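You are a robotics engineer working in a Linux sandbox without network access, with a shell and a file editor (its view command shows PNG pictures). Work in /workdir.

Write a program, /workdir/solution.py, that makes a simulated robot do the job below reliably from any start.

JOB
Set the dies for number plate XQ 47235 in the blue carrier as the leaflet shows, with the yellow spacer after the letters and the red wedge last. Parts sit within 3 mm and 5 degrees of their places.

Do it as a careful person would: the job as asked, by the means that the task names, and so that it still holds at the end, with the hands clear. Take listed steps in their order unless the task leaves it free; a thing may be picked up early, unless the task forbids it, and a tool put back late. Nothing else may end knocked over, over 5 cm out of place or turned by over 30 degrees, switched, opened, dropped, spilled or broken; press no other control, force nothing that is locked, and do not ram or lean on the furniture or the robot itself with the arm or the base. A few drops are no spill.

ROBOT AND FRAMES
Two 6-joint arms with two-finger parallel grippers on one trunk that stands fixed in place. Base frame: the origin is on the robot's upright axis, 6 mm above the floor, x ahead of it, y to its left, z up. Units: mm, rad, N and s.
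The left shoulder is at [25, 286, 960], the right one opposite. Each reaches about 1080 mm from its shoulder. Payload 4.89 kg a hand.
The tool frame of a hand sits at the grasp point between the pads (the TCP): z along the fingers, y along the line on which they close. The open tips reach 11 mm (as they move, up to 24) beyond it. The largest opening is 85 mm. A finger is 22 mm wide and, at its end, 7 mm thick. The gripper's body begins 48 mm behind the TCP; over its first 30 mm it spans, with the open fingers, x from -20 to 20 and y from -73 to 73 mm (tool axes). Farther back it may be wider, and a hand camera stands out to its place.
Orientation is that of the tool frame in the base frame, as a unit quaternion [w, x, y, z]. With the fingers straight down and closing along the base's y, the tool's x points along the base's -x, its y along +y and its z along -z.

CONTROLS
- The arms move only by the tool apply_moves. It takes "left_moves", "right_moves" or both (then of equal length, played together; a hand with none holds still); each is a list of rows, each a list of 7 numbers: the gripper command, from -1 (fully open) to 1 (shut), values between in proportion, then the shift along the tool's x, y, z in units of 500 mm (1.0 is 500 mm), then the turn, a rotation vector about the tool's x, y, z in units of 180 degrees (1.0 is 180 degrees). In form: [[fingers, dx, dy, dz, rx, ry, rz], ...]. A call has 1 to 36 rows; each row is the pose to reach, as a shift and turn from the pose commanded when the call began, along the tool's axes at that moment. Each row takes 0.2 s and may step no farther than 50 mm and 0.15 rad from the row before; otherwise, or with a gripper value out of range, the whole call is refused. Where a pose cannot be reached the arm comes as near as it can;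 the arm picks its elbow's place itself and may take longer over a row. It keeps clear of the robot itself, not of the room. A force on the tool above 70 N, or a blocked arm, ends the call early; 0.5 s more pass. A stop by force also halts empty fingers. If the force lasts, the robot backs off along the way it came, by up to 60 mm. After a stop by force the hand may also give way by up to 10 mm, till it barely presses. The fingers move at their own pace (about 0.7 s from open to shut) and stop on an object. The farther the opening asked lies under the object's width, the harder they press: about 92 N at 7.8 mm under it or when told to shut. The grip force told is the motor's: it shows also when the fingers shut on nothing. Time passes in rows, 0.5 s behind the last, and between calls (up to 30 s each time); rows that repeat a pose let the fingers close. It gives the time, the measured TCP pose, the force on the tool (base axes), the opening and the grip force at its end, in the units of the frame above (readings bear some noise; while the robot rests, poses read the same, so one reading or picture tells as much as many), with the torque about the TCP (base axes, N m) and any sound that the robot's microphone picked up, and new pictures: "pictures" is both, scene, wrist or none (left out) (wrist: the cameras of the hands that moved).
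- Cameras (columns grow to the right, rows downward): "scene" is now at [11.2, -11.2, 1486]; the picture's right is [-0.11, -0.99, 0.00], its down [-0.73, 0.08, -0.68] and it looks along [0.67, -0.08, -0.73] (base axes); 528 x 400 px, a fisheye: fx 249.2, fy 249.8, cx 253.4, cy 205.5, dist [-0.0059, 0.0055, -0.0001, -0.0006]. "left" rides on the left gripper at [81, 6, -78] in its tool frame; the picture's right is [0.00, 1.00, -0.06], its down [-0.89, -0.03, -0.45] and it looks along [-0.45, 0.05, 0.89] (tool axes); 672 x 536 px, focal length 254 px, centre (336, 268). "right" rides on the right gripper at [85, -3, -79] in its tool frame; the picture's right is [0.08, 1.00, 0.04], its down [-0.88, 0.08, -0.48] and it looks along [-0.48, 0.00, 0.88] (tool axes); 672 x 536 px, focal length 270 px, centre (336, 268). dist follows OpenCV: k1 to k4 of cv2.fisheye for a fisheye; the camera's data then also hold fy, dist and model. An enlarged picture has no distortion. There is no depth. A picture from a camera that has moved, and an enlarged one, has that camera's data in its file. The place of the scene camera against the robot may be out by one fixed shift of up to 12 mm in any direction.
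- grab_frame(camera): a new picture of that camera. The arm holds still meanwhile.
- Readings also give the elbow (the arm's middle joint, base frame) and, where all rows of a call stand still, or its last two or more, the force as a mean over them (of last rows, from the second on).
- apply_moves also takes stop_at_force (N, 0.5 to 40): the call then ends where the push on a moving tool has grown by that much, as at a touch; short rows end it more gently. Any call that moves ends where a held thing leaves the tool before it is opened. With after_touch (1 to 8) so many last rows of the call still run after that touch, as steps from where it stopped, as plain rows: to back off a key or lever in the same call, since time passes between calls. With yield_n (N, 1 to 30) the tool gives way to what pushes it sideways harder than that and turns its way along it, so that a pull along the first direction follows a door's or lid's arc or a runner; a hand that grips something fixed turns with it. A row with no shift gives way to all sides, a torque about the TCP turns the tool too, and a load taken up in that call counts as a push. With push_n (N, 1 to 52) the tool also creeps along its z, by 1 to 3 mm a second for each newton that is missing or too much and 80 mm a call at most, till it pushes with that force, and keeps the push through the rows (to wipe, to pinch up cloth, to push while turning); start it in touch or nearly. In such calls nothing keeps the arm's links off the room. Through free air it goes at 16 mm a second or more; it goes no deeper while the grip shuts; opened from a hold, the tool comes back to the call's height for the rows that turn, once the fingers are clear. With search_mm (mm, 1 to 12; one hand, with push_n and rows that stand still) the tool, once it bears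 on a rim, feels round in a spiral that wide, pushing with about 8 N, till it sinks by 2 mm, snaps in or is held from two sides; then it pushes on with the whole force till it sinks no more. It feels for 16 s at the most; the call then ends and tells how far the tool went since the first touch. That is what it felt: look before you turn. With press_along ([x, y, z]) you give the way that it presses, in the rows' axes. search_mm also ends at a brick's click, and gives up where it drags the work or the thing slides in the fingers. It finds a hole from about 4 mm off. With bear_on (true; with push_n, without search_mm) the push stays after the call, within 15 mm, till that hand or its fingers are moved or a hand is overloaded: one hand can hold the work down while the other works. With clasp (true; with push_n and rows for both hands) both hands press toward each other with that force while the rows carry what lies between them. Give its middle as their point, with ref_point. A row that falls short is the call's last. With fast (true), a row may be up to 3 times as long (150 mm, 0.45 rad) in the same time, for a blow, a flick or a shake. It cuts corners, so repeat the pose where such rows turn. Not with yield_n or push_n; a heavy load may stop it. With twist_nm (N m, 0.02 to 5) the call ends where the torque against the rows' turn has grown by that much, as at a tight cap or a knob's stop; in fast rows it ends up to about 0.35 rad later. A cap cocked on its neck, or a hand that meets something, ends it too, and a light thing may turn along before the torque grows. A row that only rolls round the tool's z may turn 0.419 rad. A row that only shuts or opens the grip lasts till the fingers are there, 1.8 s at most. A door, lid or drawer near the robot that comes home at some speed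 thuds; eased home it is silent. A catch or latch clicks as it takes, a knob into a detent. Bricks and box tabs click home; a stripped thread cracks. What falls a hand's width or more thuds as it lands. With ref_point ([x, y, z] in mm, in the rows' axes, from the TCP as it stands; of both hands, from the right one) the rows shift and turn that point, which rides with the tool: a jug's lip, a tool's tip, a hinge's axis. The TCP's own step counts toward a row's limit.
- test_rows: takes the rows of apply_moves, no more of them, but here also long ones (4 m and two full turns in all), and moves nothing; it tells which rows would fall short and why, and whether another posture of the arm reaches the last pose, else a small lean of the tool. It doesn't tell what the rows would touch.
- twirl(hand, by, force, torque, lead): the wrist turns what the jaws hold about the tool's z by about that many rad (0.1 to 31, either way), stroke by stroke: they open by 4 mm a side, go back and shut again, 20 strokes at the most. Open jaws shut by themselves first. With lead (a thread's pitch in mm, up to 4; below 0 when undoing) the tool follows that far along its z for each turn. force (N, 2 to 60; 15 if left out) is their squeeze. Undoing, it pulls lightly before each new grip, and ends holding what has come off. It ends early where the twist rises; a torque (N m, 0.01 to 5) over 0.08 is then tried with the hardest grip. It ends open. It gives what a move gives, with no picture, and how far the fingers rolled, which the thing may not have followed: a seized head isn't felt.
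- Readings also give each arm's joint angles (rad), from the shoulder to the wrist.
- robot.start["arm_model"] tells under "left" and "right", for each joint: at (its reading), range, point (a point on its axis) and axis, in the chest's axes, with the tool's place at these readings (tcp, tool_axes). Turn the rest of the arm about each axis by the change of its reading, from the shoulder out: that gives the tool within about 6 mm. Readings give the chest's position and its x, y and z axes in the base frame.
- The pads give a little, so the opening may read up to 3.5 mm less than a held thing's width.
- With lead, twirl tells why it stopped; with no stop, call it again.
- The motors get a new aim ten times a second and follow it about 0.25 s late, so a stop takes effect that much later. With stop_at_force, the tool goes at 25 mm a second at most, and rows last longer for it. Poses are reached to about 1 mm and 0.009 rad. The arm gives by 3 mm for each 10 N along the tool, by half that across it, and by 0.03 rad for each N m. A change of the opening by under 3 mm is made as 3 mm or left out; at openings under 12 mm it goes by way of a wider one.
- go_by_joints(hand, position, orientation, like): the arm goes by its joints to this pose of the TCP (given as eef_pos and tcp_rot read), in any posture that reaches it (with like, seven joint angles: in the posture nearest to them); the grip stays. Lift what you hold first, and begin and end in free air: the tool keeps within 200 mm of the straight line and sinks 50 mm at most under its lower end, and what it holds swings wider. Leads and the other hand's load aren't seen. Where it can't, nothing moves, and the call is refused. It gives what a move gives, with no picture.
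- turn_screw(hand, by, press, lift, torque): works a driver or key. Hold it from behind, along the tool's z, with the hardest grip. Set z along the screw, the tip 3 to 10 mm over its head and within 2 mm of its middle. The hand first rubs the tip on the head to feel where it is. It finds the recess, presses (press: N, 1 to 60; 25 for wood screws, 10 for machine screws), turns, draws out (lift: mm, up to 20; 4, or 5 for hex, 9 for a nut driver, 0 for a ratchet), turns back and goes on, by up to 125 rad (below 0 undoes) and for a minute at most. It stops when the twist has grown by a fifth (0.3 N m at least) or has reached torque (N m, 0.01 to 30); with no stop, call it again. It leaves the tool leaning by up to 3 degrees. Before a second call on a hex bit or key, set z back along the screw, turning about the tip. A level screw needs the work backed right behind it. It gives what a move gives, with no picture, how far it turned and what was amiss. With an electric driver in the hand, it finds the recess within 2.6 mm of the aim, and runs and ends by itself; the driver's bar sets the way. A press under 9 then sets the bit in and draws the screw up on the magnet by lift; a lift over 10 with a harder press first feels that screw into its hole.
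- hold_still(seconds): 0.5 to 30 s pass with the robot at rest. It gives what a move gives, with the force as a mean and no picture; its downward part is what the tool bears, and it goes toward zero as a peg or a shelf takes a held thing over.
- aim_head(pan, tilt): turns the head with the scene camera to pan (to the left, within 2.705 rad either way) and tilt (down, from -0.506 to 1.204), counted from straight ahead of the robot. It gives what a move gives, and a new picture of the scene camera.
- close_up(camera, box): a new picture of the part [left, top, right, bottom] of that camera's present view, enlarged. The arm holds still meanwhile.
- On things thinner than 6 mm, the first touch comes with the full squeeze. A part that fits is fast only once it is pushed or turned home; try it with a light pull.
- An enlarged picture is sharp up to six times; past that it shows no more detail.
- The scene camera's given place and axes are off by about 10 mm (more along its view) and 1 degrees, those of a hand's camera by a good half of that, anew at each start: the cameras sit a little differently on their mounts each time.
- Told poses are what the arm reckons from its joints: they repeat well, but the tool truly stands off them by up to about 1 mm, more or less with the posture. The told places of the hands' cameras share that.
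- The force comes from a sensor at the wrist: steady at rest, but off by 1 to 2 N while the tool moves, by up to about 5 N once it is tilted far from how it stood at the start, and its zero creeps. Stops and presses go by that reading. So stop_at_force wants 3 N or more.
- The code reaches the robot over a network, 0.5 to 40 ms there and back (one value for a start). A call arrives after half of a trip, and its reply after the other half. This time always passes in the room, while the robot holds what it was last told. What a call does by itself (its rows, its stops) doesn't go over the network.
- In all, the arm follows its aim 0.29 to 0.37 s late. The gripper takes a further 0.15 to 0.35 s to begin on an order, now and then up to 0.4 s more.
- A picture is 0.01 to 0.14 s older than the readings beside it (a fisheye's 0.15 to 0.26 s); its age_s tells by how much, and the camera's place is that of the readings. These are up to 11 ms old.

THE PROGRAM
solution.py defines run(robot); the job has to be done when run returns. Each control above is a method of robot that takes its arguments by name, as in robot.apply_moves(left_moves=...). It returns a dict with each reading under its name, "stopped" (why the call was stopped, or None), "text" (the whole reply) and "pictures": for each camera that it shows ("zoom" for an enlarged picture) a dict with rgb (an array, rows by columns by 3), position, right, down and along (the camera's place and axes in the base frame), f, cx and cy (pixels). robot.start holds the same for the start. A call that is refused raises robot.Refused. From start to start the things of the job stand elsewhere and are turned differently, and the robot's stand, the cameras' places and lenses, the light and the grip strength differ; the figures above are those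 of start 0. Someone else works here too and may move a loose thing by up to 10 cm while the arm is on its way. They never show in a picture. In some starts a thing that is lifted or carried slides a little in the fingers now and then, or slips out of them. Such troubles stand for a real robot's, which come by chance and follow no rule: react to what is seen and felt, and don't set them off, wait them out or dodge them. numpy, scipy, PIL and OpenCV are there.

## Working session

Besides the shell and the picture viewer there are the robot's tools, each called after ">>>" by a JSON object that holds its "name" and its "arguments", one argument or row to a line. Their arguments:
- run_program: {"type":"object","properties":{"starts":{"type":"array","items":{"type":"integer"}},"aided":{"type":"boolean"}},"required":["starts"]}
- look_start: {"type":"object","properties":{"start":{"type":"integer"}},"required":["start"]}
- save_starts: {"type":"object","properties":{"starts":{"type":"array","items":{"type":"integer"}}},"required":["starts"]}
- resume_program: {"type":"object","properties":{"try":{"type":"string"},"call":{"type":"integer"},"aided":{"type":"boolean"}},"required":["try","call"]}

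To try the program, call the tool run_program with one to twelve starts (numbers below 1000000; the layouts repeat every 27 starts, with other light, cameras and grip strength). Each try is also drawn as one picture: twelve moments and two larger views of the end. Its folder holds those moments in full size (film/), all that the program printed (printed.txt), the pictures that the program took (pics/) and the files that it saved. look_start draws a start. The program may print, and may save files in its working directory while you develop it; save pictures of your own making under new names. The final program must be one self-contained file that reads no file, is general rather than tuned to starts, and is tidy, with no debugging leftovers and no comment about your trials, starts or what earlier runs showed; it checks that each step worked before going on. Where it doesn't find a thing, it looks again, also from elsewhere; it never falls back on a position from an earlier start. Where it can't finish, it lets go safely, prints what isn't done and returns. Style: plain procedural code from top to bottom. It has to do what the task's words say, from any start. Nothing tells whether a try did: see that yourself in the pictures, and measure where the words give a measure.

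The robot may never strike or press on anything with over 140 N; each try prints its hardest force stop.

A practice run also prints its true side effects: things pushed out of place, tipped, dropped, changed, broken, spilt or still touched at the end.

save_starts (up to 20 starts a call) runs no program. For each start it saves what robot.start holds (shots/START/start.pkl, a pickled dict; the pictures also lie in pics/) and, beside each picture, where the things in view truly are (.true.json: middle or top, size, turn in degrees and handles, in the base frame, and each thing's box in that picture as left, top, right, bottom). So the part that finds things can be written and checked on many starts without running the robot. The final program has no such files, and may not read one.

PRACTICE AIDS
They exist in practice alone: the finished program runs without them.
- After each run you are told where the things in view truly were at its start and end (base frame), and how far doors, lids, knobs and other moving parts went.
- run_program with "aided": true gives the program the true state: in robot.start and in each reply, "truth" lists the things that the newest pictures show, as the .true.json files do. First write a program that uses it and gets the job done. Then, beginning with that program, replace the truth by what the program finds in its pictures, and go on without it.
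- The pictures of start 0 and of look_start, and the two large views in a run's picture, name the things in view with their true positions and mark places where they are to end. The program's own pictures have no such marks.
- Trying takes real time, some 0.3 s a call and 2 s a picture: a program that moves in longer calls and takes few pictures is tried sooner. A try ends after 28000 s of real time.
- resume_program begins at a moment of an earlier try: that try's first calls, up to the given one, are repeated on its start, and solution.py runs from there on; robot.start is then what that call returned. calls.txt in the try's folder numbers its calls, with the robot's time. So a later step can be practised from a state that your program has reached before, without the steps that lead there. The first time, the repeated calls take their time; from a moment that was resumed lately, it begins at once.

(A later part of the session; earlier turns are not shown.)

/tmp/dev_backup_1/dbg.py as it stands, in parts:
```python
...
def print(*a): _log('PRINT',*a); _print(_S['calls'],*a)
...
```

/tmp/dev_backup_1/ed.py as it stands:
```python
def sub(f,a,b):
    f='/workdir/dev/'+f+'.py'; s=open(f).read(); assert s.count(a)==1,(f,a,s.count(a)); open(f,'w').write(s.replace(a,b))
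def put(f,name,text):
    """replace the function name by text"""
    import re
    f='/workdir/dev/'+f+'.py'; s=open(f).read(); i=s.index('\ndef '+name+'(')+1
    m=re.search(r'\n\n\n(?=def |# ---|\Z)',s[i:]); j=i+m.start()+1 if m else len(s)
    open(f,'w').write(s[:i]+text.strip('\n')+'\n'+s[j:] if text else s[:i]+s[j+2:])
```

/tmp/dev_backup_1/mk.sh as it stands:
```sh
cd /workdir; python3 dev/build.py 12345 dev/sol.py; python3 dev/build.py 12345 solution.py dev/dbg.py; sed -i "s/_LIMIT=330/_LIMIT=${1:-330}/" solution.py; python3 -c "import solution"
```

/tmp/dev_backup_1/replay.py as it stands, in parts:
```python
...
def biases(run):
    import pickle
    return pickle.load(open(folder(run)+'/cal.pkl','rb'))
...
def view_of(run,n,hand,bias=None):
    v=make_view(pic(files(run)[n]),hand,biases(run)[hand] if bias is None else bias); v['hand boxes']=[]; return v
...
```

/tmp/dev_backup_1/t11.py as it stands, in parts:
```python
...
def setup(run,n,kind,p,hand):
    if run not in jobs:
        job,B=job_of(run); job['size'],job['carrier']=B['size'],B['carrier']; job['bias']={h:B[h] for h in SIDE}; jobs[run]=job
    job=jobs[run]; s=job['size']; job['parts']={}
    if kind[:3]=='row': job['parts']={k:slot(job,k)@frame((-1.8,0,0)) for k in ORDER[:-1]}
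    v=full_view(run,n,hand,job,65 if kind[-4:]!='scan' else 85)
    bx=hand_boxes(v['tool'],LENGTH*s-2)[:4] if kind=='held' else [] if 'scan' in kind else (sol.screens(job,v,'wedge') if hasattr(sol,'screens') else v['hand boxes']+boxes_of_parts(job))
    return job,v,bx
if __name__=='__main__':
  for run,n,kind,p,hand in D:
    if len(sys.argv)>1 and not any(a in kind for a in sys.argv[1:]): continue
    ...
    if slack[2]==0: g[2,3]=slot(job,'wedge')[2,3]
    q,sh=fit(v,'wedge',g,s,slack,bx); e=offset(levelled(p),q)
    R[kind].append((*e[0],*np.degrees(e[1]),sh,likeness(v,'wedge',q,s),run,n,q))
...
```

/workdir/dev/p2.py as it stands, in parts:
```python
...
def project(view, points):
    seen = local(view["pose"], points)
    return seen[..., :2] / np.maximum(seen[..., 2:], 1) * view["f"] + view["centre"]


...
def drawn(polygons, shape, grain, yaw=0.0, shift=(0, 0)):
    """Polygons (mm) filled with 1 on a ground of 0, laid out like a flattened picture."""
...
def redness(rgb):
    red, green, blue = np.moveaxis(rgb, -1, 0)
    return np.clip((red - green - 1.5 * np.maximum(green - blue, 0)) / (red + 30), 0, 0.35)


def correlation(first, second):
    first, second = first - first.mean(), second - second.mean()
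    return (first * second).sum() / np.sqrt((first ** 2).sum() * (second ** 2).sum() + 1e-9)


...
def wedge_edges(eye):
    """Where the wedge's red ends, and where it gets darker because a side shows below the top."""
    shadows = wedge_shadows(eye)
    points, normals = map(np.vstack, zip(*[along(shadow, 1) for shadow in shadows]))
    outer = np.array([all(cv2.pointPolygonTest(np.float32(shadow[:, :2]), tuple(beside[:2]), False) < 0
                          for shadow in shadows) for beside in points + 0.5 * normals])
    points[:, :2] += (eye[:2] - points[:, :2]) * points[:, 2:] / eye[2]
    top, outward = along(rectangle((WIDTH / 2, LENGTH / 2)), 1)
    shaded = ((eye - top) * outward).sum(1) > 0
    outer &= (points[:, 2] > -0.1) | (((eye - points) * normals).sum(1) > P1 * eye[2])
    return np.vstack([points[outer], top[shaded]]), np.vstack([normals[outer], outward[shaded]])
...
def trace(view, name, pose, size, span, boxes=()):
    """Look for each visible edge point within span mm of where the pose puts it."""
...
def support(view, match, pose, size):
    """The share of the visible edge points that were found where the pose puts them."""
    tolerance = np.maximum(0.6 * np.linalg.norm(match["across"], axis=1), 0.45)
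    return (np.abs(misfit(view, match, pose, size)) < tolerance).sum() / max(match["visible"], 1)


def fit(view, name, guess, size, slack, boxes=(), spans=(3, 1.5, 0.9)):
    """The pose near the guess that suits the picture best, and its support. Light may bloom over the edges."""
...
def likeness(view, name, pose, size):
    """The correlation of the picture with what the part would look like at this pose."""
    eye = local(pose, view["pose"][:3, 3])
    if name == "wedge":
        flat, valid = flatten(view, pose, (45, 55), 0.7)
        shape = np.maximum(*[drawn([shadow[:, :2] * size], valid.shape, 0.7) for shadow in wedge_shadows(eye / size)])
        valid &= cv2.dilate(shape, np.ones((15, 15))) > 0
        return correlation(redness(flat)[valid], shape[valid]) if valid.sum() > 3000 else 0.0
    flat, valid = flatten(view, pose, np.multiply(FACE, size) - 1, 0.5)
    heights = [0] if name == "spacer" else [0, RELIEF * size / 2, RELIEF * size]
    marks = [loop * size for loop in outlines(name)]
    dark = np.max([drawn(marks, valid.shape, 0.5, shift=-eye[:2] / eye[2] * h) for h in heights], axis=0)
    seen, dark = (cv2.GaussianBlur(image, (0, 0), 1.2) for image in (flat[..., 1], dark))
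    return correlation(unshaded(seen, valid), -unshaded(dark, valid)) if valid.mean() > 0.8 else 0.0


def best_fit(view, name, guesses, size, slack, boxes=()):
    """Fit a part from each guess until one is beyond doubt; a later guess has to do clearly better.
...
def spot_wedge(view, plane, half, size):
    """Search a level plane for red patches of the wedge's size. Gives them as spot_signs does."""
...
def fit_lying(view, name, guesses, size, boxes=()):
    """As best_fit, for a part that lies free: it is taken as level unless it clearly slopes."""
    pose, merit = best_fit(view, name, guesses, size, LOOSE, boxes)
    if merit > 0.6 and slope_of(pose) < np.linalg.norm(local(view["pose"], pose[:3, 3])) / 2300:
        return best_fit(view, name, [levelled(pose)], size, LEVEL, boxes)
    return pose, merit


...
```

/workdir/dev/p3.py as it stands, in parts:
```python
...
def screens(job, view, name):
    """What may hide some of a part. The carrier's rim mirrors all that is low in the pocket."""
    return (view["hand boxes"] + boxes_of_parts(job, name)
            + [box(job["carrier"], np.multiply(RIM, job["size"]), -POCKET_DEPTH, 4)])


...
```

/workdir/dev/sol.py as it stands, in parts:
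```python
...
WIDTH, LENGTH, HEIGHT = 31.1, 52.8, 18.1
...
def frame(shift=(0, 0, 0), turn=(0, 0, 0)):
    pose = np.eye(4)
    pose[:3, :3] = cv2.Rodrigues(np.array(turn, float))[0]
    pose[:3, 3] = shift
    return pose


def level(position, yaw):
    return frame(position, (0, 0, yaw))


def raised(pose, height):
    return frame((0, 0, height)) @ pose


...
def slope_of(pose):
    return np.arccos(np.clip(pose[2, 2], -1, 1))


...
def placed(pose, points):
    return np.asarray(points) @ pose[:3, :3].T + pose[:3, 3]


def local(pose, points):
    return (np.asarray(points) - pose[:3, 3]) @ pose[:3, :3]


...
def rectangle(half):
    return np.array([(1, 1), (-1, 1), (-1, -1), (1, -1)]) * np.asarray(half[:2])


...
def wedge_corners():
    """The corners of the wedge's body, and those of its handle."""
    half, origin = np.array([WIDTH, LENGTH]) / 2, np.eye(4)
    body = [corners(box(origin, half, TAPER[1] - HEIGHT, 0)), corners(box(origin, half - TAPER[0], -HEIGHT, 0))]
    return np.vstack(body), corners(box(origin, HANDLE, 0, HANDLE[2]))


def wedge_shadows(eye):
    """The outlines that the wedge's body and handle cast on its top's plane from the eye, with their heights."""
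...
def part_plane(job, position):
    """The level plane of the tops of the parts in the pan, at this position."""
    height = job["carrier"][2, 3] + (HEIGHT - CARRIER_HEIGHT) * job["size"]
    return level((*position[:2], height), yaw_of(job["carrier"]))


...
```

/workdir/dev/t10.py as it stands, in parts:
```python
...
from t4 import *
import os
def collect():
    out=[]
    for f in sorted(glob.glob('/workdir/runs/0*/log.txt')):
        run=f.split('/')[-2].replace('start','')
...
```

View /tmp/m.png

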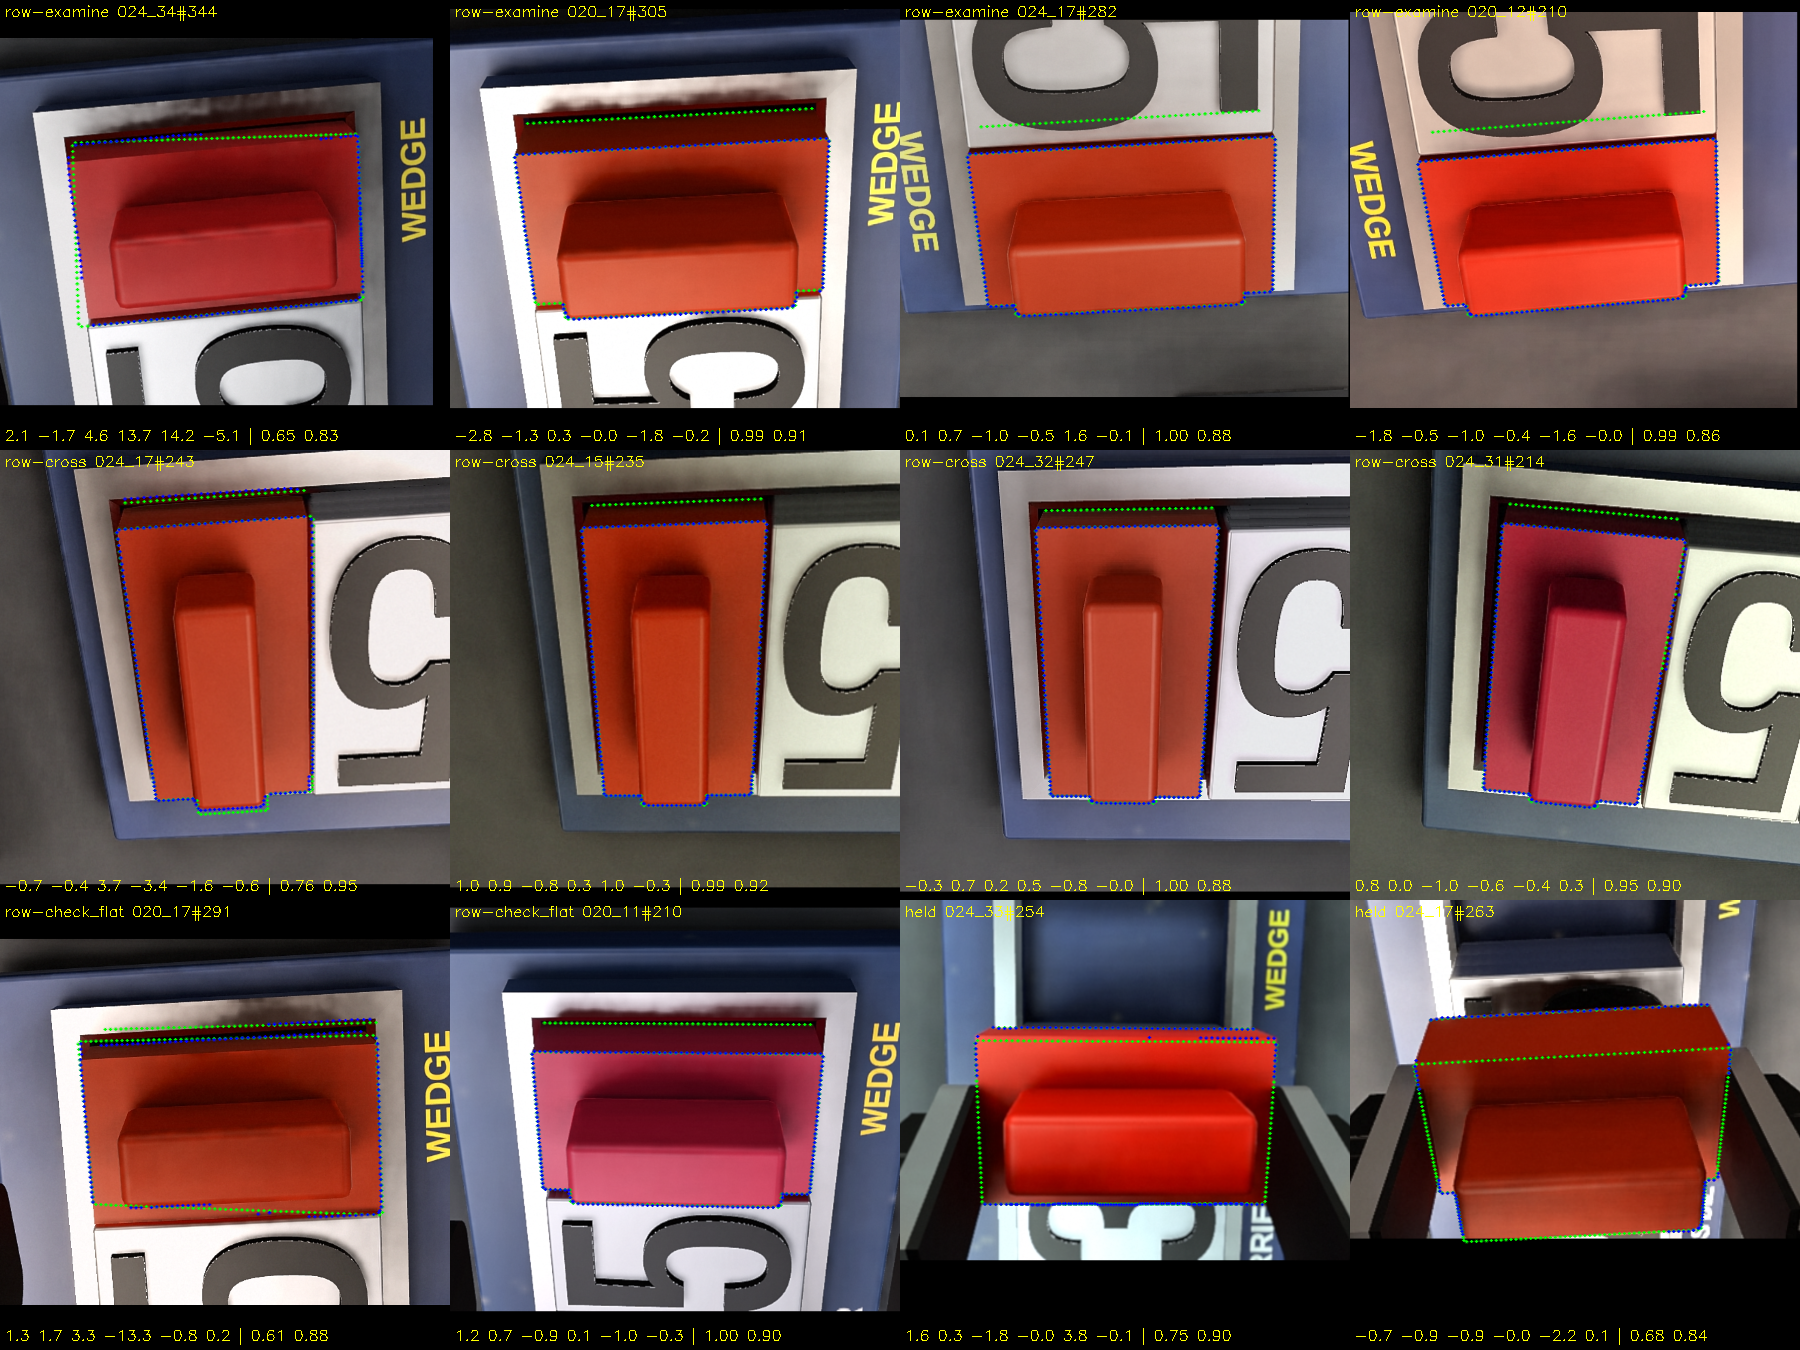

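```bash
cd /workdir && cat > /tmp/e.py <<'EOF'
from ed import *
s=open('/workdir/dev/p2.py').read()
s=s.replace('''P1=0.1
''','P1,P2,P3,P4=-9,0.17,0.6,1\n').replace("shaded = ((eye - top) * outward).sum(1) > 0\n","shaded = ((eye - top) * outward).sum(1) > P2 * eye[2]\n")
open('/workdir/dev/p2.py','w').write(s)
sub('p2','''        shape = np.maximum(*[drawn([shadow[:, :2] * size], valid.shape, 0.7) for shadow in wedge_shadows(eye / size)])
        valid &= cv2.dilate(shape, np.ones((15, 15))) > 0
        return correlation(redness(flat)[valid], shape[valid]) if valid.sum() > 3000 else 0.0
''','''        top, body, handle = (drawn([shadow[:, :2] * size], valid.shape, 0.7)
                             for shadow in (rectangle((WIDTH / 2, LENGTH / 2)), *wedge_shadows(eye / size)))
        shape, red = np.maximum(top, handle), flat[..., 0] - flat[..., 1]
        valid &= (cv2.dilate(np.maximum(body, handle), np.ones((15, 15))) > 0) & (body < shape + 0.1)
        if valid.sum() < 3000 or not valid[shape > 0.5].any():
            return 0.0
        return correlation(np.clip(red, 0, P3 * np.median(red[valid & (shape > 0.5)]))[valid], shape[valid])
''')
EOF
PYTHONPATH=dev python3 /tmp/e.py && bash dev/mk.sh 600 && cd dev && python3 - <<'EOF'
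s=open('t11.py').read()
s=s.replace("q,sh=fit(v,'wedge',g,s,slack,bx);","gs=[g@frame((x,y,0)) for x,y in ((0,0),(2,0),(-2,0),(0,2),(0,-2))]; q,_=best_fit(v,'wedge',gs,s,slack,bx); sh=support(v,trace(v,'wedge',q,s,.9,bx),q,s);")
s=s.replace("if __name__=='__main__':\n","import os\nif os.environ.get('P'): sol.P1,sol.P2,sol.P3,sol.P4=eval(os.environ['P'])\nif __name__=='__main__':\n")
open('t11.py','w').write(s)
EOF
P=-9,0.17,0.6,1 python3 t11.py & P=-9,0.08,0.75,1 python3 t11.py > /tmp/o2; wait; echo; cat /tmp/o2
```

```text
held            n=28 dz -0.5+-0.8 rms [0.85 0.52 0.91 0.   1.23 0.32] max [1.7  1.42 2.01 0.01 2.37 0.56] share [0.6  0.7  0.74] like [0.95 0.95 0.96]
pan-examine     n=38 dz -0.3+-0.7 rms [0.71 0.57 0.78 0.33 0.42 0.34] max [2.31 1.61 2.16 1.72 1.5  0.99] share [0.78 0.87 0.97] like [0.98 0.99 0.99]
pan-scan        n=95 dz -3.0+-5.4 rms [3.86 2.75 5.9  0.   0.   0.29] max [11.85 10.8  12.03  0.    0.    0.93] share [0.67 0.76 0.99] like [0.81 0.9  0.96]
row-check_flat  n=11 dz -0.8+-0.5 rms [1.26 0.48 0.76 0.24 0.81 0.28] max [2.1  1.23 1.09 0.58 1.24 0.53] share [0.78 0.94 0.98] like [0.89 0.9  0.91]
row-cross       n=16 dz -0.2+-1.5 rms [0.64 0.57 1.46 1.29 0.69 0.42] max [1.3  1.05 3.69 3.52 1.61 1.34] share [0.69 0.83 0.99] like [0.92 0.94 0.96]
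row-examine     n=50 dz -0.0+-0.9 rms [0.85 0.48 0.87 0.92 1.29 0.36] max [2.82 1.3  2.27 4.67 3.74 1.47] share [0.69 0.9  0.97] like [0.87 0.92 0.99]
row-inspect     n=22 dz 0.7+-0.7 rms [0.98 0.71 1.02 0.   0.   0.48] max [1.71 1.94 2.07 0.   0.   1.24] share [0.97 0.98 1.  ] like [0.97 0.98 0.99]
row-scan        n=70 dz -5.1+-3.1 rms [1.87 2.15 6.18 0.   0.   0.33] max [ 6.33  5.78 13.17  0.    0.    0.73] share [0.76 0.81 0.89] like [0.84 0.89 0.91]

held            n=28 dz -0.5+-0.8 rms [0.88 0.52 0.93 0.   1.42 0.32] max [1.7  1.42 2.01 0.01 3.73 0.56] share [0.6  0.7  0.74] like [0.94 0.95 0.96]
pan-examine     n=38 dz -0.3+-0.7 rms [0.72 0.56 0.77 0.19 0.33 0.34] max [2.31 1.61 2.16 0.47 0.7  0.99] share [0.78 0.87 0.96] like [0.98 0.99 1.  ]
pan-scan        n=95 dz -1.1+-3.5 rms [2.41 2.12 3.54 0.   0.   0.29] max [11.85  7.43  7.48  0.    0.    0.99] share [0.67 0.76 1.  ] like [0.82 0.96 0.98]
row-check_flat  n=11 dz -0.5+-0.5 rms [1.26 0.46 0.73 0.91 0.81 0.33] max [2.13 1.23 1.09 2.91 1.24 0.6 ] share [0.78 0.94 0.98] like [0.92 0.93 0.94]
row-cross       n=16 dz -0.5+-1.2 rms [0.63 0.57 1.16 0.96 0.71 0.41] max [1.25 1.05 3.52 3.26 1.61 1.34] share [0.71 0.94 0.99] like [0.95 0.96 0.97]
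row-examine     n=50 dz -0.0+-0.9 rms [0.84 0.48 0.87 1.03 1.35 0.38] max [2.82 1.3  2.27 5.73 3.74 1.47] share [0.74 0.9  0.97] like [0.91 0.94 0.99]
row-inspect     n=22 dz 0.7+-0.7 rms [0.98 0.71 1.02 0.   0.   0.48] max [1.71 1.94 2.07 0.   0.   1.24] share [0.97 0.98 1.  ] like [0.98 0.98 0.99]
row-scan        n=70 dz -4.5+-2.5 rms [1.67 2.05 5.32 0.   0.   0.33] max [4.24 5.78 8.84 0.   0.   0.73] share [0.76 0.81 0.89] like [0.9  0.92 0.95]
```

```bash
cd /workdir && sed -i 's/P1,P2,P3,P4=-9,0.17,0.6,1/P1,P2,P3,P4=-9,0.08,0.75,1/' dev/p2.py && sed -i 's/-POCKET_DEPTH, 4)\])/-POCKET_DEPTH, 7)])/' dev/p3.py && bash dev/mk.sh 600 && cd dev && python3 t11.py && python3 t12.py row-examine:tilt:3 row-cross:tilt:1 row-check_flat:tilt:1 pan-scan:like:3 pan-scan:dz:2 row-scan:dz:2
```

```text
held            n=28 dz -0.5+-0.8 rms [0.88 0.52 0.93 0.   1.42 0.32] max [1.7  1.42 2.01 0.01 3.73 0.56] share [0.6  0.7  0.74] like [0.94 0.95 0.96]
pan-examine     n=38 dz -0.3+-0.7 rms [0.72 0.56 0.77 0.19 0.33 0.34] max [2.31 1.61 2.16 0.47 0.7  0.99] share [0.78 0.87 0.96] like [0.98 0.99 1.  ]
pan-scan        n=95 dz -1.1+-3.5 rms [2.41 2.12 3.54 0.   0.   0.29] max [11.85  7.43  7.48  0.    0.    0.99] share [0.67 0.76 1.  ] like [0.82 0.96 0.98]
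row-check_flat  n=11 dz -0.5+-0.5 rms [1.27 0.46 0.74 0.91 0.82 0.33] max [2.13 1.23 1.09 2.91 1.29 0.6 ] share [0.78 0.96 0.99] like [0.92 0.93 0.94]
row-cross       n=16 dz -0.4+-1.1 rms [0.63 0.56 1.11 0.93 0.71 0.41] max [1.24 1.05 3.29 3.1  1.62 1.34] share [0.83 0.93 0.99] like [0.95 0.96 0.97]
row-examine     n=50 dz -0.0+-0.9 rms [0.85 0.48 0.87 1.03 1.35 0.38] max [2.87 1.3  2.26 5.75 3.74 1.48] share [0.74 0.89 0.98] like [0.91 0.94 0.99]
row-inspect     n=22 dz 0.7+-0.7 rms [0.98 0.71 1.02 0.   0.   0.48] max [1.7  1.94 2.07 0.   0.   1.24] share [0.98 0.98 1.  ] like [0.98 0.98 0.99]
row-scan        n=70 dz -4.5+-2.5 rms [1.67 2.05 5.32 0.   0.   0.33] max [4.24 5.78 8.84 0.   0.   0.73] share [0.76 0.81 0.89] like [0.9  0.92 0.95]
```

View /tmp/m.png

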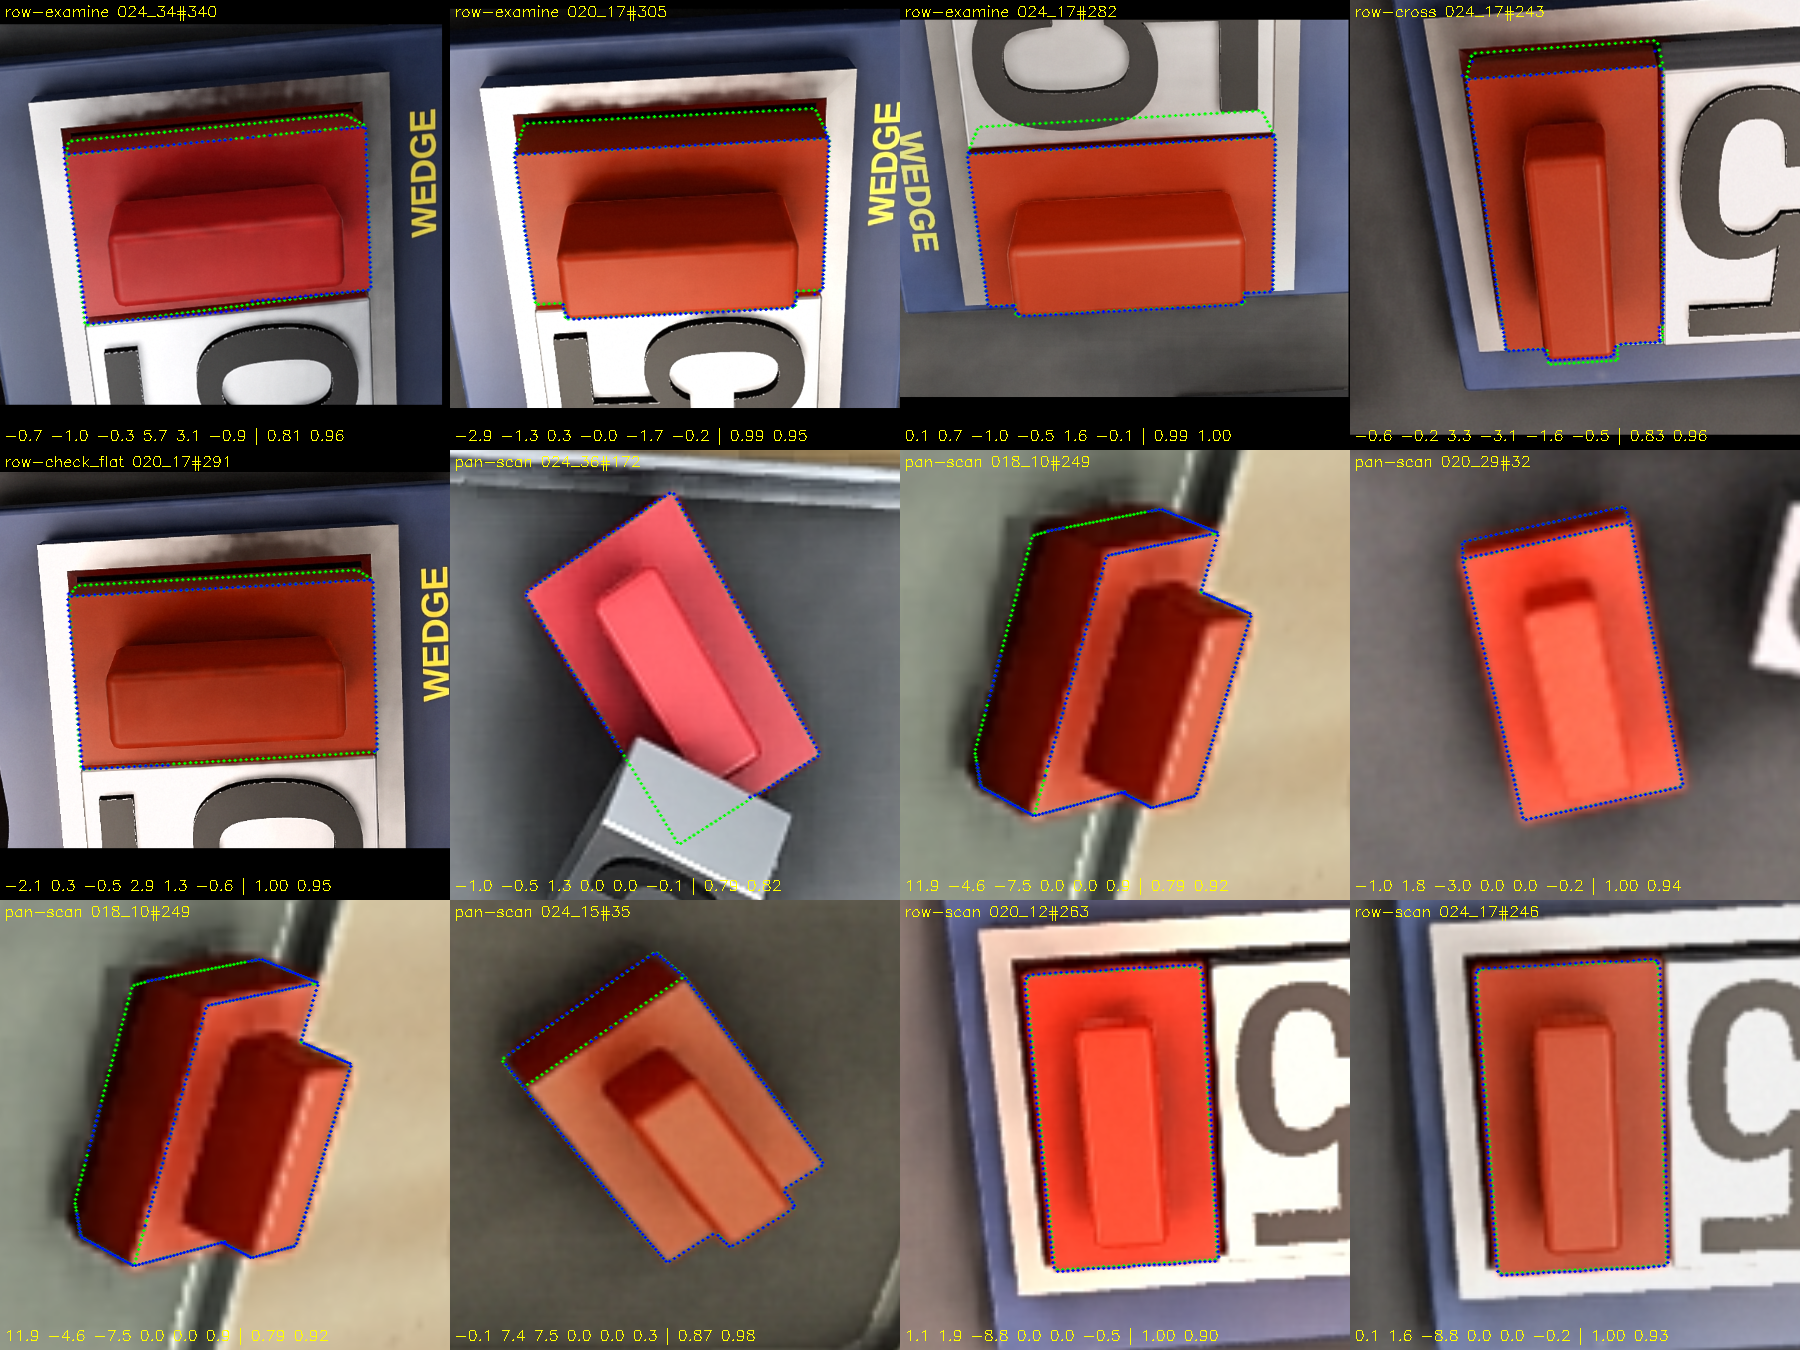

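```bash
cd /workdir && cat dev/t5.py; ls runs; grep -h "TRUTH locking" runs/0*/log.txt | awk '{ if ($9+0 > 3) print }' | head -20; grep -l "find_tumbled_wedge" runs/*/log.txt
```

```text
from replay import *
import pickle,time
for f in sorted(glob.glob('/workdir/dev/data/%s*.pkl'%sys.argv[1])):
    D=pickle.load(open(f,'rb')); job=D['job']; name=D['name']; t=D['truth']; job['parts'].pop(name,None); s=job['size']
    for v in D['views']: v['rgb']=np.float32(v['rgb'])
    plane=part_plane(job,D['pos']); boxes=obstacles(job); t0=time.time()
    print(f[-14:],name,t['centre'],t['yaw'],t['tilt'])
    if name=='wedge': p=find_tumbled_wedge(D['views'],plane,s); print('   ',p is not None and d(p@frame((0,0,-.9))),'%.1f s'%(time.time()-t0)); continue
    spots=spot_faces(D['views'],plane,s,boxes); t1=time.time(); seen=[]
    for k,(n,face) in enumerate(spots[:25]):
        p,sh=fit_face(D['views'],n,face,s,boxes); reach,turn=PLAIN[n]; pose=turned(p@frame((0,0,(HEIGHT/2-reach[2])*s)),turn,s)
        if any(np.linalg.norm(p[:3,3]-q)<2 for q in seen): continue
        seen.append(p[:3,3])
        if len(seen)<4 or sh>.7: print('   ',k,n,d(pose@frame((0,0,-9))),'%.2f'%sh,'clear %.1f'%clearance(part_boxes('spacer',pose,s),boxes),[int(plain(v,p,np.multiply(reach,s))) for v in D['views']])
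    print('    %.1f + %.1f s'%(t1-t0,time.time()-t1))
002_start0
003_start3
004_start0
005_start0
006_start0
007_start0
008_start0
009_start0
010_start0
011_start1
011_start3
012_start1
013_start2
013_start7
014_start1
014_start7
015_start1
016_start2
017_start2
018_start10
018_start14
018_start5
018_start6
018_start8
018_start9
019_start6
020_start11
020_start12
020_start13
020_start15
020_start16
020_start17
020_start18
020_start19
020_start27
020_start29
020_start4
021_start6
022_start12
023_start17
024_start12
024_start15
024_start17
024_start28
024_start30
024_start31
024_start32
024_start33
024_start34
024_start35
024_start36
024_start37
109    TRUTH locking wedge [817.0, -118.0, 839.0] 157.0 34 [817.0, 862.0]
110    TRUTH locking wedge [739.0, -42.0, 844.0] 32.0 67 [823.0, 865.0]
111    TRUTH locking wedge [735.0, -39.0, 844.0] 25.0 69 [823.0, 864.0]
115     TRUTH locking wedge [562.0, -319.0, 989.0] 139.0 29 [967.0, 1012.0]
116     TRUTH locking wedge [508.0, -418.0, 1041.0] 180.0 15 [1020.0, 1061.0]
133    TRUTH locking wedge [858.0, -96.0, 970.0] 179.0 15 [949.0, 990.0]
135    TRUTH locking wedge [744.0, -96.0, 951.0] 179.0 16 [930.0, 972.0]
137    TRUTH locking wedge [858.0, -197.0, 940.0] -174.0 32 [910.0, 971.0]
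139    TRUTH locking wedge [812.0, -12.0, 955.0] 175.0 23 [929.0, 981.0]
141     TRUTH locking wedge [923.0, -90.0, 754.0] 70.0 115 [732.0, 775.0]
169      TRUTH locking wedge [924.0, -88.0, 754.0] 70.0 111 [733.0, 775.0]
170     TRUTH locking wedge [923.0, -90.0, 753.0] 70.0 118 [732.0, 775.0]
  1    TRUTH locking wedge [923.0, -90.0, 753.0] 70.0 118 [732.0, 775.0]
  1    TRUTH locking wedge [923.0, -90.0, 753.0] 70.0 118 [732.0, 775.0]
128     TRUTH locking wedge [927.0, -91.0, 753.0] 73.0 118 [732.0, 775.0]
129    TRUTH locking wedge [935.0, -92.0, 753.0] 74.0 118 [732.0, 775.0]
348     TRUTH locking wedge [934.0, -92.0, 765.0] 75.0 118 [744.0, 787.0]
349     TRUTH locking wedge [935.0, -92.0, 797.0] 75.0 118 [776.0, 819.0]
350     TRUTH locking wedge [800.0, -223.0, 799.0] -54.0 96 [782.0, 816.0]
351     TRUTH locking wedge [773.0, -254.0, 799.0] -27.0 90 [783.0, 815.0]
runs/017_start2/log.txt
runs/018_start10/log.txt
runs/020_start12/log.txt
runs/020_start17/log.txt
runs/020_start4/log.txt
runs/024_start17/log.txt
runs/024_start32/log.txt
```

```bash
cd /workdir && ls dev/data; grep -n "TRUTH locking\|search_part  wedge\|find_tumbled_wedge" runs/017_start2/log.txt | tail -40; grep -n "TRUTH locking\|find_tumbled_wedge" runs/018_start10/log.txt runs/020_start4/log.txt | tail -40
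```

```text
13_drop0.pkl
13_drop2.pkl
13_drop3.pkl
13_drop5.pkl
13_drop6.pkl
9:  1    TRUTH locking wedge [923.0, -90.0, 753.0] 70.0 118 [732.0, 775.0]
57: 55 search_part  wedge ([ 943. -115.  753.])
62: 64  find_tumbled_wedge -> <923.0 -89.8 753.7 y69.2 s117.7> 
141:128     TRUTH locking wedge [927.0, -91.0, 753.0] 73.0 118 [732.0, 775.0]
144:129    TRUTH locking wedge [935.0, -92.0, 753.0] 74.0 118 [732.0, 775.0]
455:335 search_part  wedge ([923.  -89.8 753.7])
460:343  find_tumbled_wedge -> <934.8 -92.4 753.7 y-107.2 s117.4> 
467:348     TRUTH locking wedge [934.0, -92.0, 765.0] 75.0 118 [744.0, 787.0]
468:349     TRUTH locking wedge [935.0, -92.0, 797.0] 75.0 118 [776.0, 819.0]
470:350     TRUTH locking wedge [800.0, -223.0, 799.0] -54.0 96 [782.0, 816.0]
471:351     TRUTH locking wedge [773.0, -254.0, 799.0] -27.0 90 [783.0, 815.0]
472:352      TRUTH locking wedge [774.0, -255.0, 755.0] -28.0 90 [739.0, 772.0]
475:354 search_part  wedge ([ 773.2 -254.4  754.3])
480:362  find_tumbled_wedge -> <773.8 -254.5 755.6 y71.2 s91.7> 
487:367     TRUTH locking wedge [774.0, -255.0, 767.0] -45.0 90 [751.0, 782.0]
488:368     TRUTH locking wedge [774.0, -255.0, 799.0] -13.0 90 [783.0, 814.0]
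490:370      TRUTH locking wedge [774.0, -255.0, 756.0] 74.0 88 [739.0, 772.0]
493:372 search_part  wedge ([ 773.2 -254.4  754.3])
498:380  find_tumbled_wedge -> <773.4 -254.8 755.8 y75.4 s91.4> 
505:385     TRUTH locking wedge [774.0, -255.0, 766.0] 142.0 90 [751.0, 782.0]
506:386     TRUTH locking wedge [774.0, -255.0, 798.0] 178.0 90 [782.0, 814.0]
508:387     TRUTH locking wedge [734.0, -224.0, 792.0] -154.0 50 [769.0, 815.0]
509:388     TRUTH locking wedge [737.0, -206.0, 799.0] -37.0 10 [779.0, 818.0]
510:389     TRUTH locking wedge [737.0, -183.0, 801.0] -2.0 1 [784.0, 818.0]
511:390      TRUTH locking wedge [737.0, -183.0, 757.0] -2.0 2 [739.0, 774.0]
514:392 search_part  wedge ([ 735.  -182.5  756.8])
runs/018_start10/log.txt:9:  1    TRUTH locking wedge [867.0, 507.0, 765.0] 90.0 0 [747.0, 782.0] [31.0, 53.0, 34.0]
runs/018_start10/log.txt:349:227  find_tumbled_wedge -> None 
runs/018_start10/log.txt:354:235  find_tumbled_wedge -> None 
runs/018_start10/log.txt:359:243  find_tumbled_wedge -> None 
runs/018_start10/log.txt:364:251  find_tumbled_wedge -> None 
runs/018_start10/log.txt:369:259  find_tumbled_wedge -> None 
runs/018_start10/log.txt:381:271     TRUTH locking wedge [867.0, 507.0, 776.0] 90.0 0 [759.0, 793.0] 
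runs/018_start10/log.txt:382:272     TRUTH locking wedge [867.0, 507.0, 810.0] 90.0 0 [793.0, 827.0] 
runs/018_start10/log.txt:384:273     TRUTH locking wedge [832.0, 57.0, 810.0] -65.0 0 [793.0, 827.0] 
runs/018_start10/log.txt:385:274     TRUTH locking wedge [828.0, -11.0, 810.0] -88.0 0 [793.0, 827.0] 
runs/018_start10/log.txt:389:276     TRUTH locking wedge [827.0, 22.0, 811.0] -88.0 1 [794.0, 829.0] 
runs/018_start10/log.txt:390:277      TRUTH locking wedge [827.0, 22.0, 780.0] -88.0 1 [763.0, 798.0] 
runs/018_start10/log.txt:392:278      TRUTH locking wedge [827.0, 22.0, 778.0] -88.0 1 [761.0, 796.0] 
runs/020_start4/log.txt:9:  1    TRUTH locking wedge [795.0, 399.0, 757.0] -4.0 0 [739.0, 774.0] [31.0, 53.0, 34.0]
runs/020_start4/log.txt:308:196  find_tumbled_wedge -> None 
runs/020_start4/log.txt:313:204  find_tumbled_wedge -> None 
runs/020_start4/log.txt:318:213  find_tumbled_wedge -> None 
runs/020_start4/log.txt:323:222  find_tumbled_wedge -> None 
runs/020_start4/log.txt:328:231  find_tumbled_wedge -> None 
runs/020_start4/log.txt:333:239  find_tumbled_wedge -> None 
runs/020_start4/log.txt:343:248     TRUTH locking wedge [795.0, 399.0, 768.0] -4.0 0 [751.0, 785.0] 
runs/020_start4/log.txt:344:249     TRUTH locking wedge [795.0, 399.0, 803.0] -4.0 0 [786.0, 820.0] 
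runs/020_start4/log.txt:346:250     TRUTH locking wedge [784.0, -93.0, 803.0] -94.0 0 [785.0, 820.0] 
runs/020_start4/log.txt:350:252     TRUTH locking wedge [786.0, -61.0, 804.0] -94.0 1 [786.0, 821.0] 
runs/020_start4/log.txt:351:253      TRUTH locking wedge [786.0, -61.0, 773.0] -94.0 1 [755.0, 790.0] 
runs/020_start4/log.txt:353:254      TRUTH locking wedge [786.0, -61.0, 770.0] -94.0 1 [753.0, 788.0] 
```

```bash
cd /workdir/dev && grep -n "find_parts" ../runs/017_start2/log.txt | awk '{print $1,$2,$3,$4,$5,$6,$7}' | tail -20; ls ../runs/017_start2; cat resume.py | head -30
```

```text
284:223 find_parts view#223 <746.0 -102.7 756.8 y-91.5
285:225 find_parts view#225 <746.0 -102.7 756.8 y-91.5
286:227 find_parts view#227 <746.0 -102.7 756.8 y-91.5
287:229 find_parts view#229 <746.0 -102.7 756.8 y-91.5
304:246 find_parts view#246 <737.0 -102.5 756.8 y-91.5
403:309 find_parts view#309 <735.0 -182.5 756.8 y-91.5
413:313 find_parts view#313 <735.6 -183.1 756.8 y-91.5
456:337 find_parts view#337 <923.0 -89.8 756.8 y-91.5
457:339 find_parts view#339 <923.0 -89.8 756.8 y-91.5
458:341 find_parts view#341 <923.0 -89.8 756.8 y-91.5
459:343 find_parts view#343 <923.0 -89.8 756.8 y-91.5
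476:356 find_parts view#356 <773.2 -254.4 756.8 y-91.5
477:358 find_parts view#358 <773.2 -254.4 756.8 y-91.5
478:360 find_parts view#360 <773.2 -254.4 756.8 y-91.5
479:362 find_parts view#362 <773.2 -254.4 756.8 y-91.5
494:374 find_parts view#374 <773.2 -254.4 756.8 y-91.5
495:376 find_parts view#376 <773.2 -254.4 756.8 y-91.5
496:378 find_parts view#378 <773.2 -254.4 756.8 y-91.5
497:380 find_parts view#380 <773.2 -254.4 756.8 y-91.5
515:396 find_parts view#396 <735.0 -182.5 756.8 y-91.5
calls.txt
film
film.png
log.txt
pics
printed.txt
solution.py
# ---- development only: helpers for resumed tries
def P(s):
    v=s.strip('<>').split(); return level([float(x) for x in v[:3]],np.radians(float(v[3][1:])))
def resumed(robot,run,start):
    first=_pickle.load(open(f'/workdir/shots/{start}/start.pkl','rb')); now=robot.start
    robot.start=first; job=begin(robot); job['reading']=now
    B=_pickle.load(open(f'/workdir/runs/{run:03d}_start{start}/cal.pkl','rb'))
    job['size'],job['carrier']=B['size'],B['carrier']
    for h in SIDE:
        job['bias'][h]=B[h]; job['aim'][h]=tool_pose(job,h); job['opening'][h]=min(now[h+'_gripper_width'],85)-(10 if now[h+'_finger_force']>20 else 0)
    return job
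```

```bash
cd /workdir/dev && cat > t13.py <<'EOF'
# does the upright-wedge detector reject tumbled wedges and accept upright ones?
from t11 import *
def detect(v,plane,s,half=(130,130)):
    out=[]
    for name,gs in spot_wedge(v,plane,half,s):
        p,m=fit_lying(v,name,gs,s); out.append((m,likeness(v,name,p,s),support(v,trace(v,name,p,s,.9),p,s),np.degrees(slope_of(p)),p[2,3]-plane[2,3],p))
    return max(out,key=lambda x:x[0]) if out else (0,0,0,0,0,np.eye(4))
def render(v,pose,s,rng):
    from scipy.spatial import ConvexHull
    k=4; img=np.full((536*k,672*k,3),(95,92,96),np.uint8); eye=v['pose'][:3,3]
    parts=[placed(pose,c*s) for c in wedge_corners()]
    if local(pose,eye)[2]<0: parts=parts[::-1]
    for pts in parts:
        h=ConvexHull(pts)
        for tri,eq in zip(h.simplices,h.equations):
            if eq[:3]@(eye-pts[tri[0]])>0:
                l=.35+.65*max(eq[2],0); cv2.fillPoly(img,[np.int32((project(v,pts[tri])+.5)*k*16)],(220*l,70*l*l,50*l*l),shift=4)
    w=dict(v); w['rgb']=cv2.GaussianBlur(np.float32(cv2.resize(img,(672,536),interpolation=cv2.INTER_AREA)),(0,0),1.)+np.float32(rng.normal(0,1.5,(536,672,3))); return w
if __name__=='__main__':
  B=biases('13_2'); s=B['size']
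  if 'real' in sys.argv:
    for l in open('../runs/017_start2/log.txt'):
        m=re.search(r'find_parts view#(\d+) (<.*?>)',l)
        if m and (55<int(m[1])<65 or int(m[1])>335):
            r=detect(view_of(17,int(m[1]),'right',B['right']),P(m[2]),s); print(m[1],np.array(r[:5]))
  if 'up' in sys.argv:
    A=collections.defaultdict(list)
    for e in D:
        if 'scan' in e[2]:
            job,v,bx=setup(*e); r=detect(v,part_plane(job,e[3][:3,3]),job['size'],(40,40)); A[e[2]].append(r[:5])
            if r[0]<.9 or r[3]>0: print(e[:3],np.array(r[:5]))
    for k,a in A.items(): print(k,len(a),*[np.percentile(c,(0,3,10,50,100)) for c in np.array(a).T])
  if 'syn' in sys.argv:
    plane=P('<773.2 -254.4 756.8 y-91.5>'); V=[view_of(17,n,'right',B['right']) for n in (356,358,360,362)]
    for kind,turn in (('up',(0,0,0)),('lean',(0,.35,0)),('side',(0,np.pi/2,0)),('end',(np.pi/2,0,0)),('down',(0,np.pi,0)),('118',(0,2.06,0)),('end115',(2.0,0,0))):
        a=[]
        for i in range(24):
            p=level(plane[:3,3]+(*rng.uniform(-80,80,2),0),rng.uniform(0,7))@frame(turn=turn); p=raised(p,plane[2,3]-18*s-placed(p,np.vstack(wedge_corners())*s)[:,2].min())
            a.append(detect(render(V[i%4],p,s,rng),plane,s)[:5])
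        a=np.array(a); ok=(a[:,0]>.87)&(a[:,4]>-35)&(a[:,4]<50); print(kind,'accepted',ok.sum(),'merit',np.percentile(a[:,0],(0,50,100)),'like',np.percentile(a[:,1],(0,50,100)),'share',np.percentile(a[:,2],(0,50,100)))
        if kind not in('up','lean'): print(a[ok][:6])
EOF
(python3 t13.py real syn > /tmp/o2 2>&1 &  python3 t13.py up; wait; cat /tmp/o2)
```

```text
('018_10', 35, 'pan-scan') [ 0.89  0.89  0.76 24.19  5.77]
('018_10', 37, 'pan-scan') [0 0 0 0 0]
('018_10', 247, 'pan-scan') [ 0.94  0.94  0.85  0.   -8.2 ]
('018_10', 261, 'pan-scan') [0 0 0 0 0]
('018_10', 263, 'pan-scan') [ 0.91  0.91  0.69 12.35  8.55]
('018_5', 30, 'pan-scan') [ 0.99  0.99  1.    0.   -0.18]
('018_6', 35, 'pan-scan') [ 0.99  0.99  0.85 10.31  3.37]
('018_6', 37, 'pan-scan') [ 0.99  0.99  0.83 12.96  3.12]
('018_6', 72, 'pan-scan') [ 0.99  0.99  0.96  0.   -1.94]
('018_8', 35, 'pan-scan') [ 0.96  0.96  0.9  19.29  0.75]
('020_12', 206, 'row-scan') [0.91 0.91 1.   0.   4.41]
('020_12', 226, 'row-scan') [0.92 0.92 1.   0.   4.07]
('020_12', 257, 'row-scan') [0.94 0.94 0.94 0.   6.31]
('020_12', 259, 'row-scan') [0.98 0.98 0.81 0.   8.99]
('020_12', 265, 'row-scan') [ 0.94  0.94  0.87  0.   10.94]
('020_13', 35, 'pan-scan') [0.98 0.98 0.96 0.   4.14]
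('020_17', 32, 'pan-scan') [ 0.8   0.88  0.5   0.   16.32]
('020_17', 93, 'pan-scan') [ 0.79  0.9   0.49  0.   16.99]
('020_17', 271, 'pan-scan') [0 0 0 0 0]
('020_17', 273, 'pan-scan') [0.69 0.75 0.38 0.   5.49]
('020_17', 299, 'row-scan') [ 0.79  0.81  0.6  30.3   2.78]
('020_17', 301, 'row-scan') [ 0.99  0.99  0.81  0.   14.19]
('020_18', 35, 'pan-scan') [ 0.95  0.95  0.86 15.03  5.13]
('020_18', 37, 'pan-scan') [ 0.98  0.98  1.    0.   -6.43]
('020_18', 255, 'pan-scan') [ 0.97  0.97  1.    0.   -4.19]
('020_29', 35, 'pan-scan') [ 0.96  0.96  0.99  0.   -9.28]
('020_29', 199, 'pan-scan') [0.99 0.99 1.   0.   0.7 ]
('024_15', 35, 'pan-scan') [0 0 0 0 0]
('024_15', 37, 'pan-scan') [ 0.97  0.97  1.    0.   -5.99]
('024_17', 32, 'pan-scan') [ 0.81  0.86  0.5   0.   15.95]
('024_17', 35, 'pan-scan') [  0.93   0.93   0.88  10.91 -13.32]
('024_17', 220, 'pan-scan') [0 0 0 0 0]
('024_17', 222, 'pan-scan') [0.71 0.75 0.42 0.   5.44]
('024_17', 224, 'pan-scan') [0.98 0.98 0.71 0.   3.3 ]
('024_17', 278, 'row-scan') [0.7  0.7  0.46 9.08 2.16]
('024_17', 294, 'row-scan') [0.89 0.89 0.85 0.   5.25]
('024_17', 306, 'row-scan') [0.74 0.9  0.66 0.   3.19]
('024_17', 308, 'row-scan') [0.98 0.98 0.81 0.   8.34]
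('024_17', 314, 'row-scan') [ 0.94  0.94  0.86 10.95  7.7 ]
('024_17', 318, 'row-scan') [ 0.78  0.78  0.61  0.   -4.34]
('024_17', 320, 'row-scan') [0.98 0.98 0.81 0.   7.63]
('024_17', 328, 'row-scan') [0.9  0.9  0.87 0.   5.28]
('024_17', 330, 'row-scan') [ 0.74  0.85  0.46  8.68 10.94]
('024_17', 338, 'row-scan') [0.89 0.89 0.85 0.   5.01]
('024_17', 340, 'row-scan') [0.84 0.9  0.69 0.   2.84]
('024_17', 342, 'row-scan') [0.98 0.98 0.81 0.   9.17]
('024_17', 367, 'row-scan') [ 0.86  0.94  0.63 16.64 16.49]
('024_17', 377, 'row-scan') [ 0.92  0.96  0.66 10.69 17.92]
('024_17', 379, 'row-scan') [0.98 0.98 0.81 0.   9.52]
('024_30', 30, 'pan-scan') [0.97 0.97 0.71 0.   1.81]
('024_30', 226, 'pan-scan') [ 0.97  0.97  1.    0.   -5.44]
('024_30', 359, 'pan-scan') [ 0.96  0.96  1.    0.   -6.52]
('024_32', 30, 'pan-scan') [ 0.99  0.99  1.    0.   -1.03]
('024_32', 249, 'row-scan') [ 0.98  0.98  1.    0.   10.91]
('024_32', 251, 'row-scan') [0.92 0.92 0.87 0.   4.53]
('024_32', 253, 'row-scan') [ 0.96  0.96  0.75 17.53 14.71]
('024_33', 37, 'pan-scan') [ 0.99  0.99  1.    0.   -1.62]
('024_34', 266, 'row-scan') [ 0.96  0.96  0.86 11.66  7.89]
('024_34', 273, 'row-scan') [ 0.96  0.96  0.86 11.17  7.18]
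('024_34', 294, 'row-scan') [0.97 0.97 1.   0.   9.19]
('024_34', 300, 'row-scan') [0.95 0.95 1.   0.   5.23]
('024_36', 172, 'pan-scan') [ 0.82  0.82  0.79  0.   -0.04]
('024_36', 176, 'pan-scan') [ 0.84  0.84  0.57 13.38  4.89]
('024_36', 178, 'pan-scan') [ 0.92  0.92  0.91 16.21  2.95]
('024_36', 193, 'pan-scan') [0.99 0.99 1.   0.   0.83]
pan-scan 95 [0.   0.   0.81 0.97 0.99] [0.   0.   0.87 0.97 0.99] [0.   0.   0.53 0.99 1.  ] [ 0.    0.    0.    0.   24.19] [-21.13 -12.55  -7.35  -1.71  16.99]
row-scan 70 [0.7  0.74 0.89 0.93 0.99] [0.7  0.81 0.9  0.94 0.99] [0.46 0.6  0.69 0.87 1.  ] [ 0.   0.   0.   0.  30.3] [-4.34  2.78  4.02  7.79 17.92]
Traceback (most recent call last):
  File "/workdir/dev/t13.py", line 25, in <module>
    r=detect(view_of(17,int(m[1]),'right',B['right']),P(m[2]),s); print(m[1],np.array(r[:5]))
             ~~~~~~~^^^^^^^^^^^^^^^^^^^^^^^^^^^^^^^^^
  File "/workdir/dev/replay.py", line 19, in view_of
    v=make_view(pic(files(run)[n]),hand,biases(run)[hand] if bias is None else bias); v['hand boxes']=[]; return v
                    ~~~~~~~~~~^^^
KeyError: 58
```

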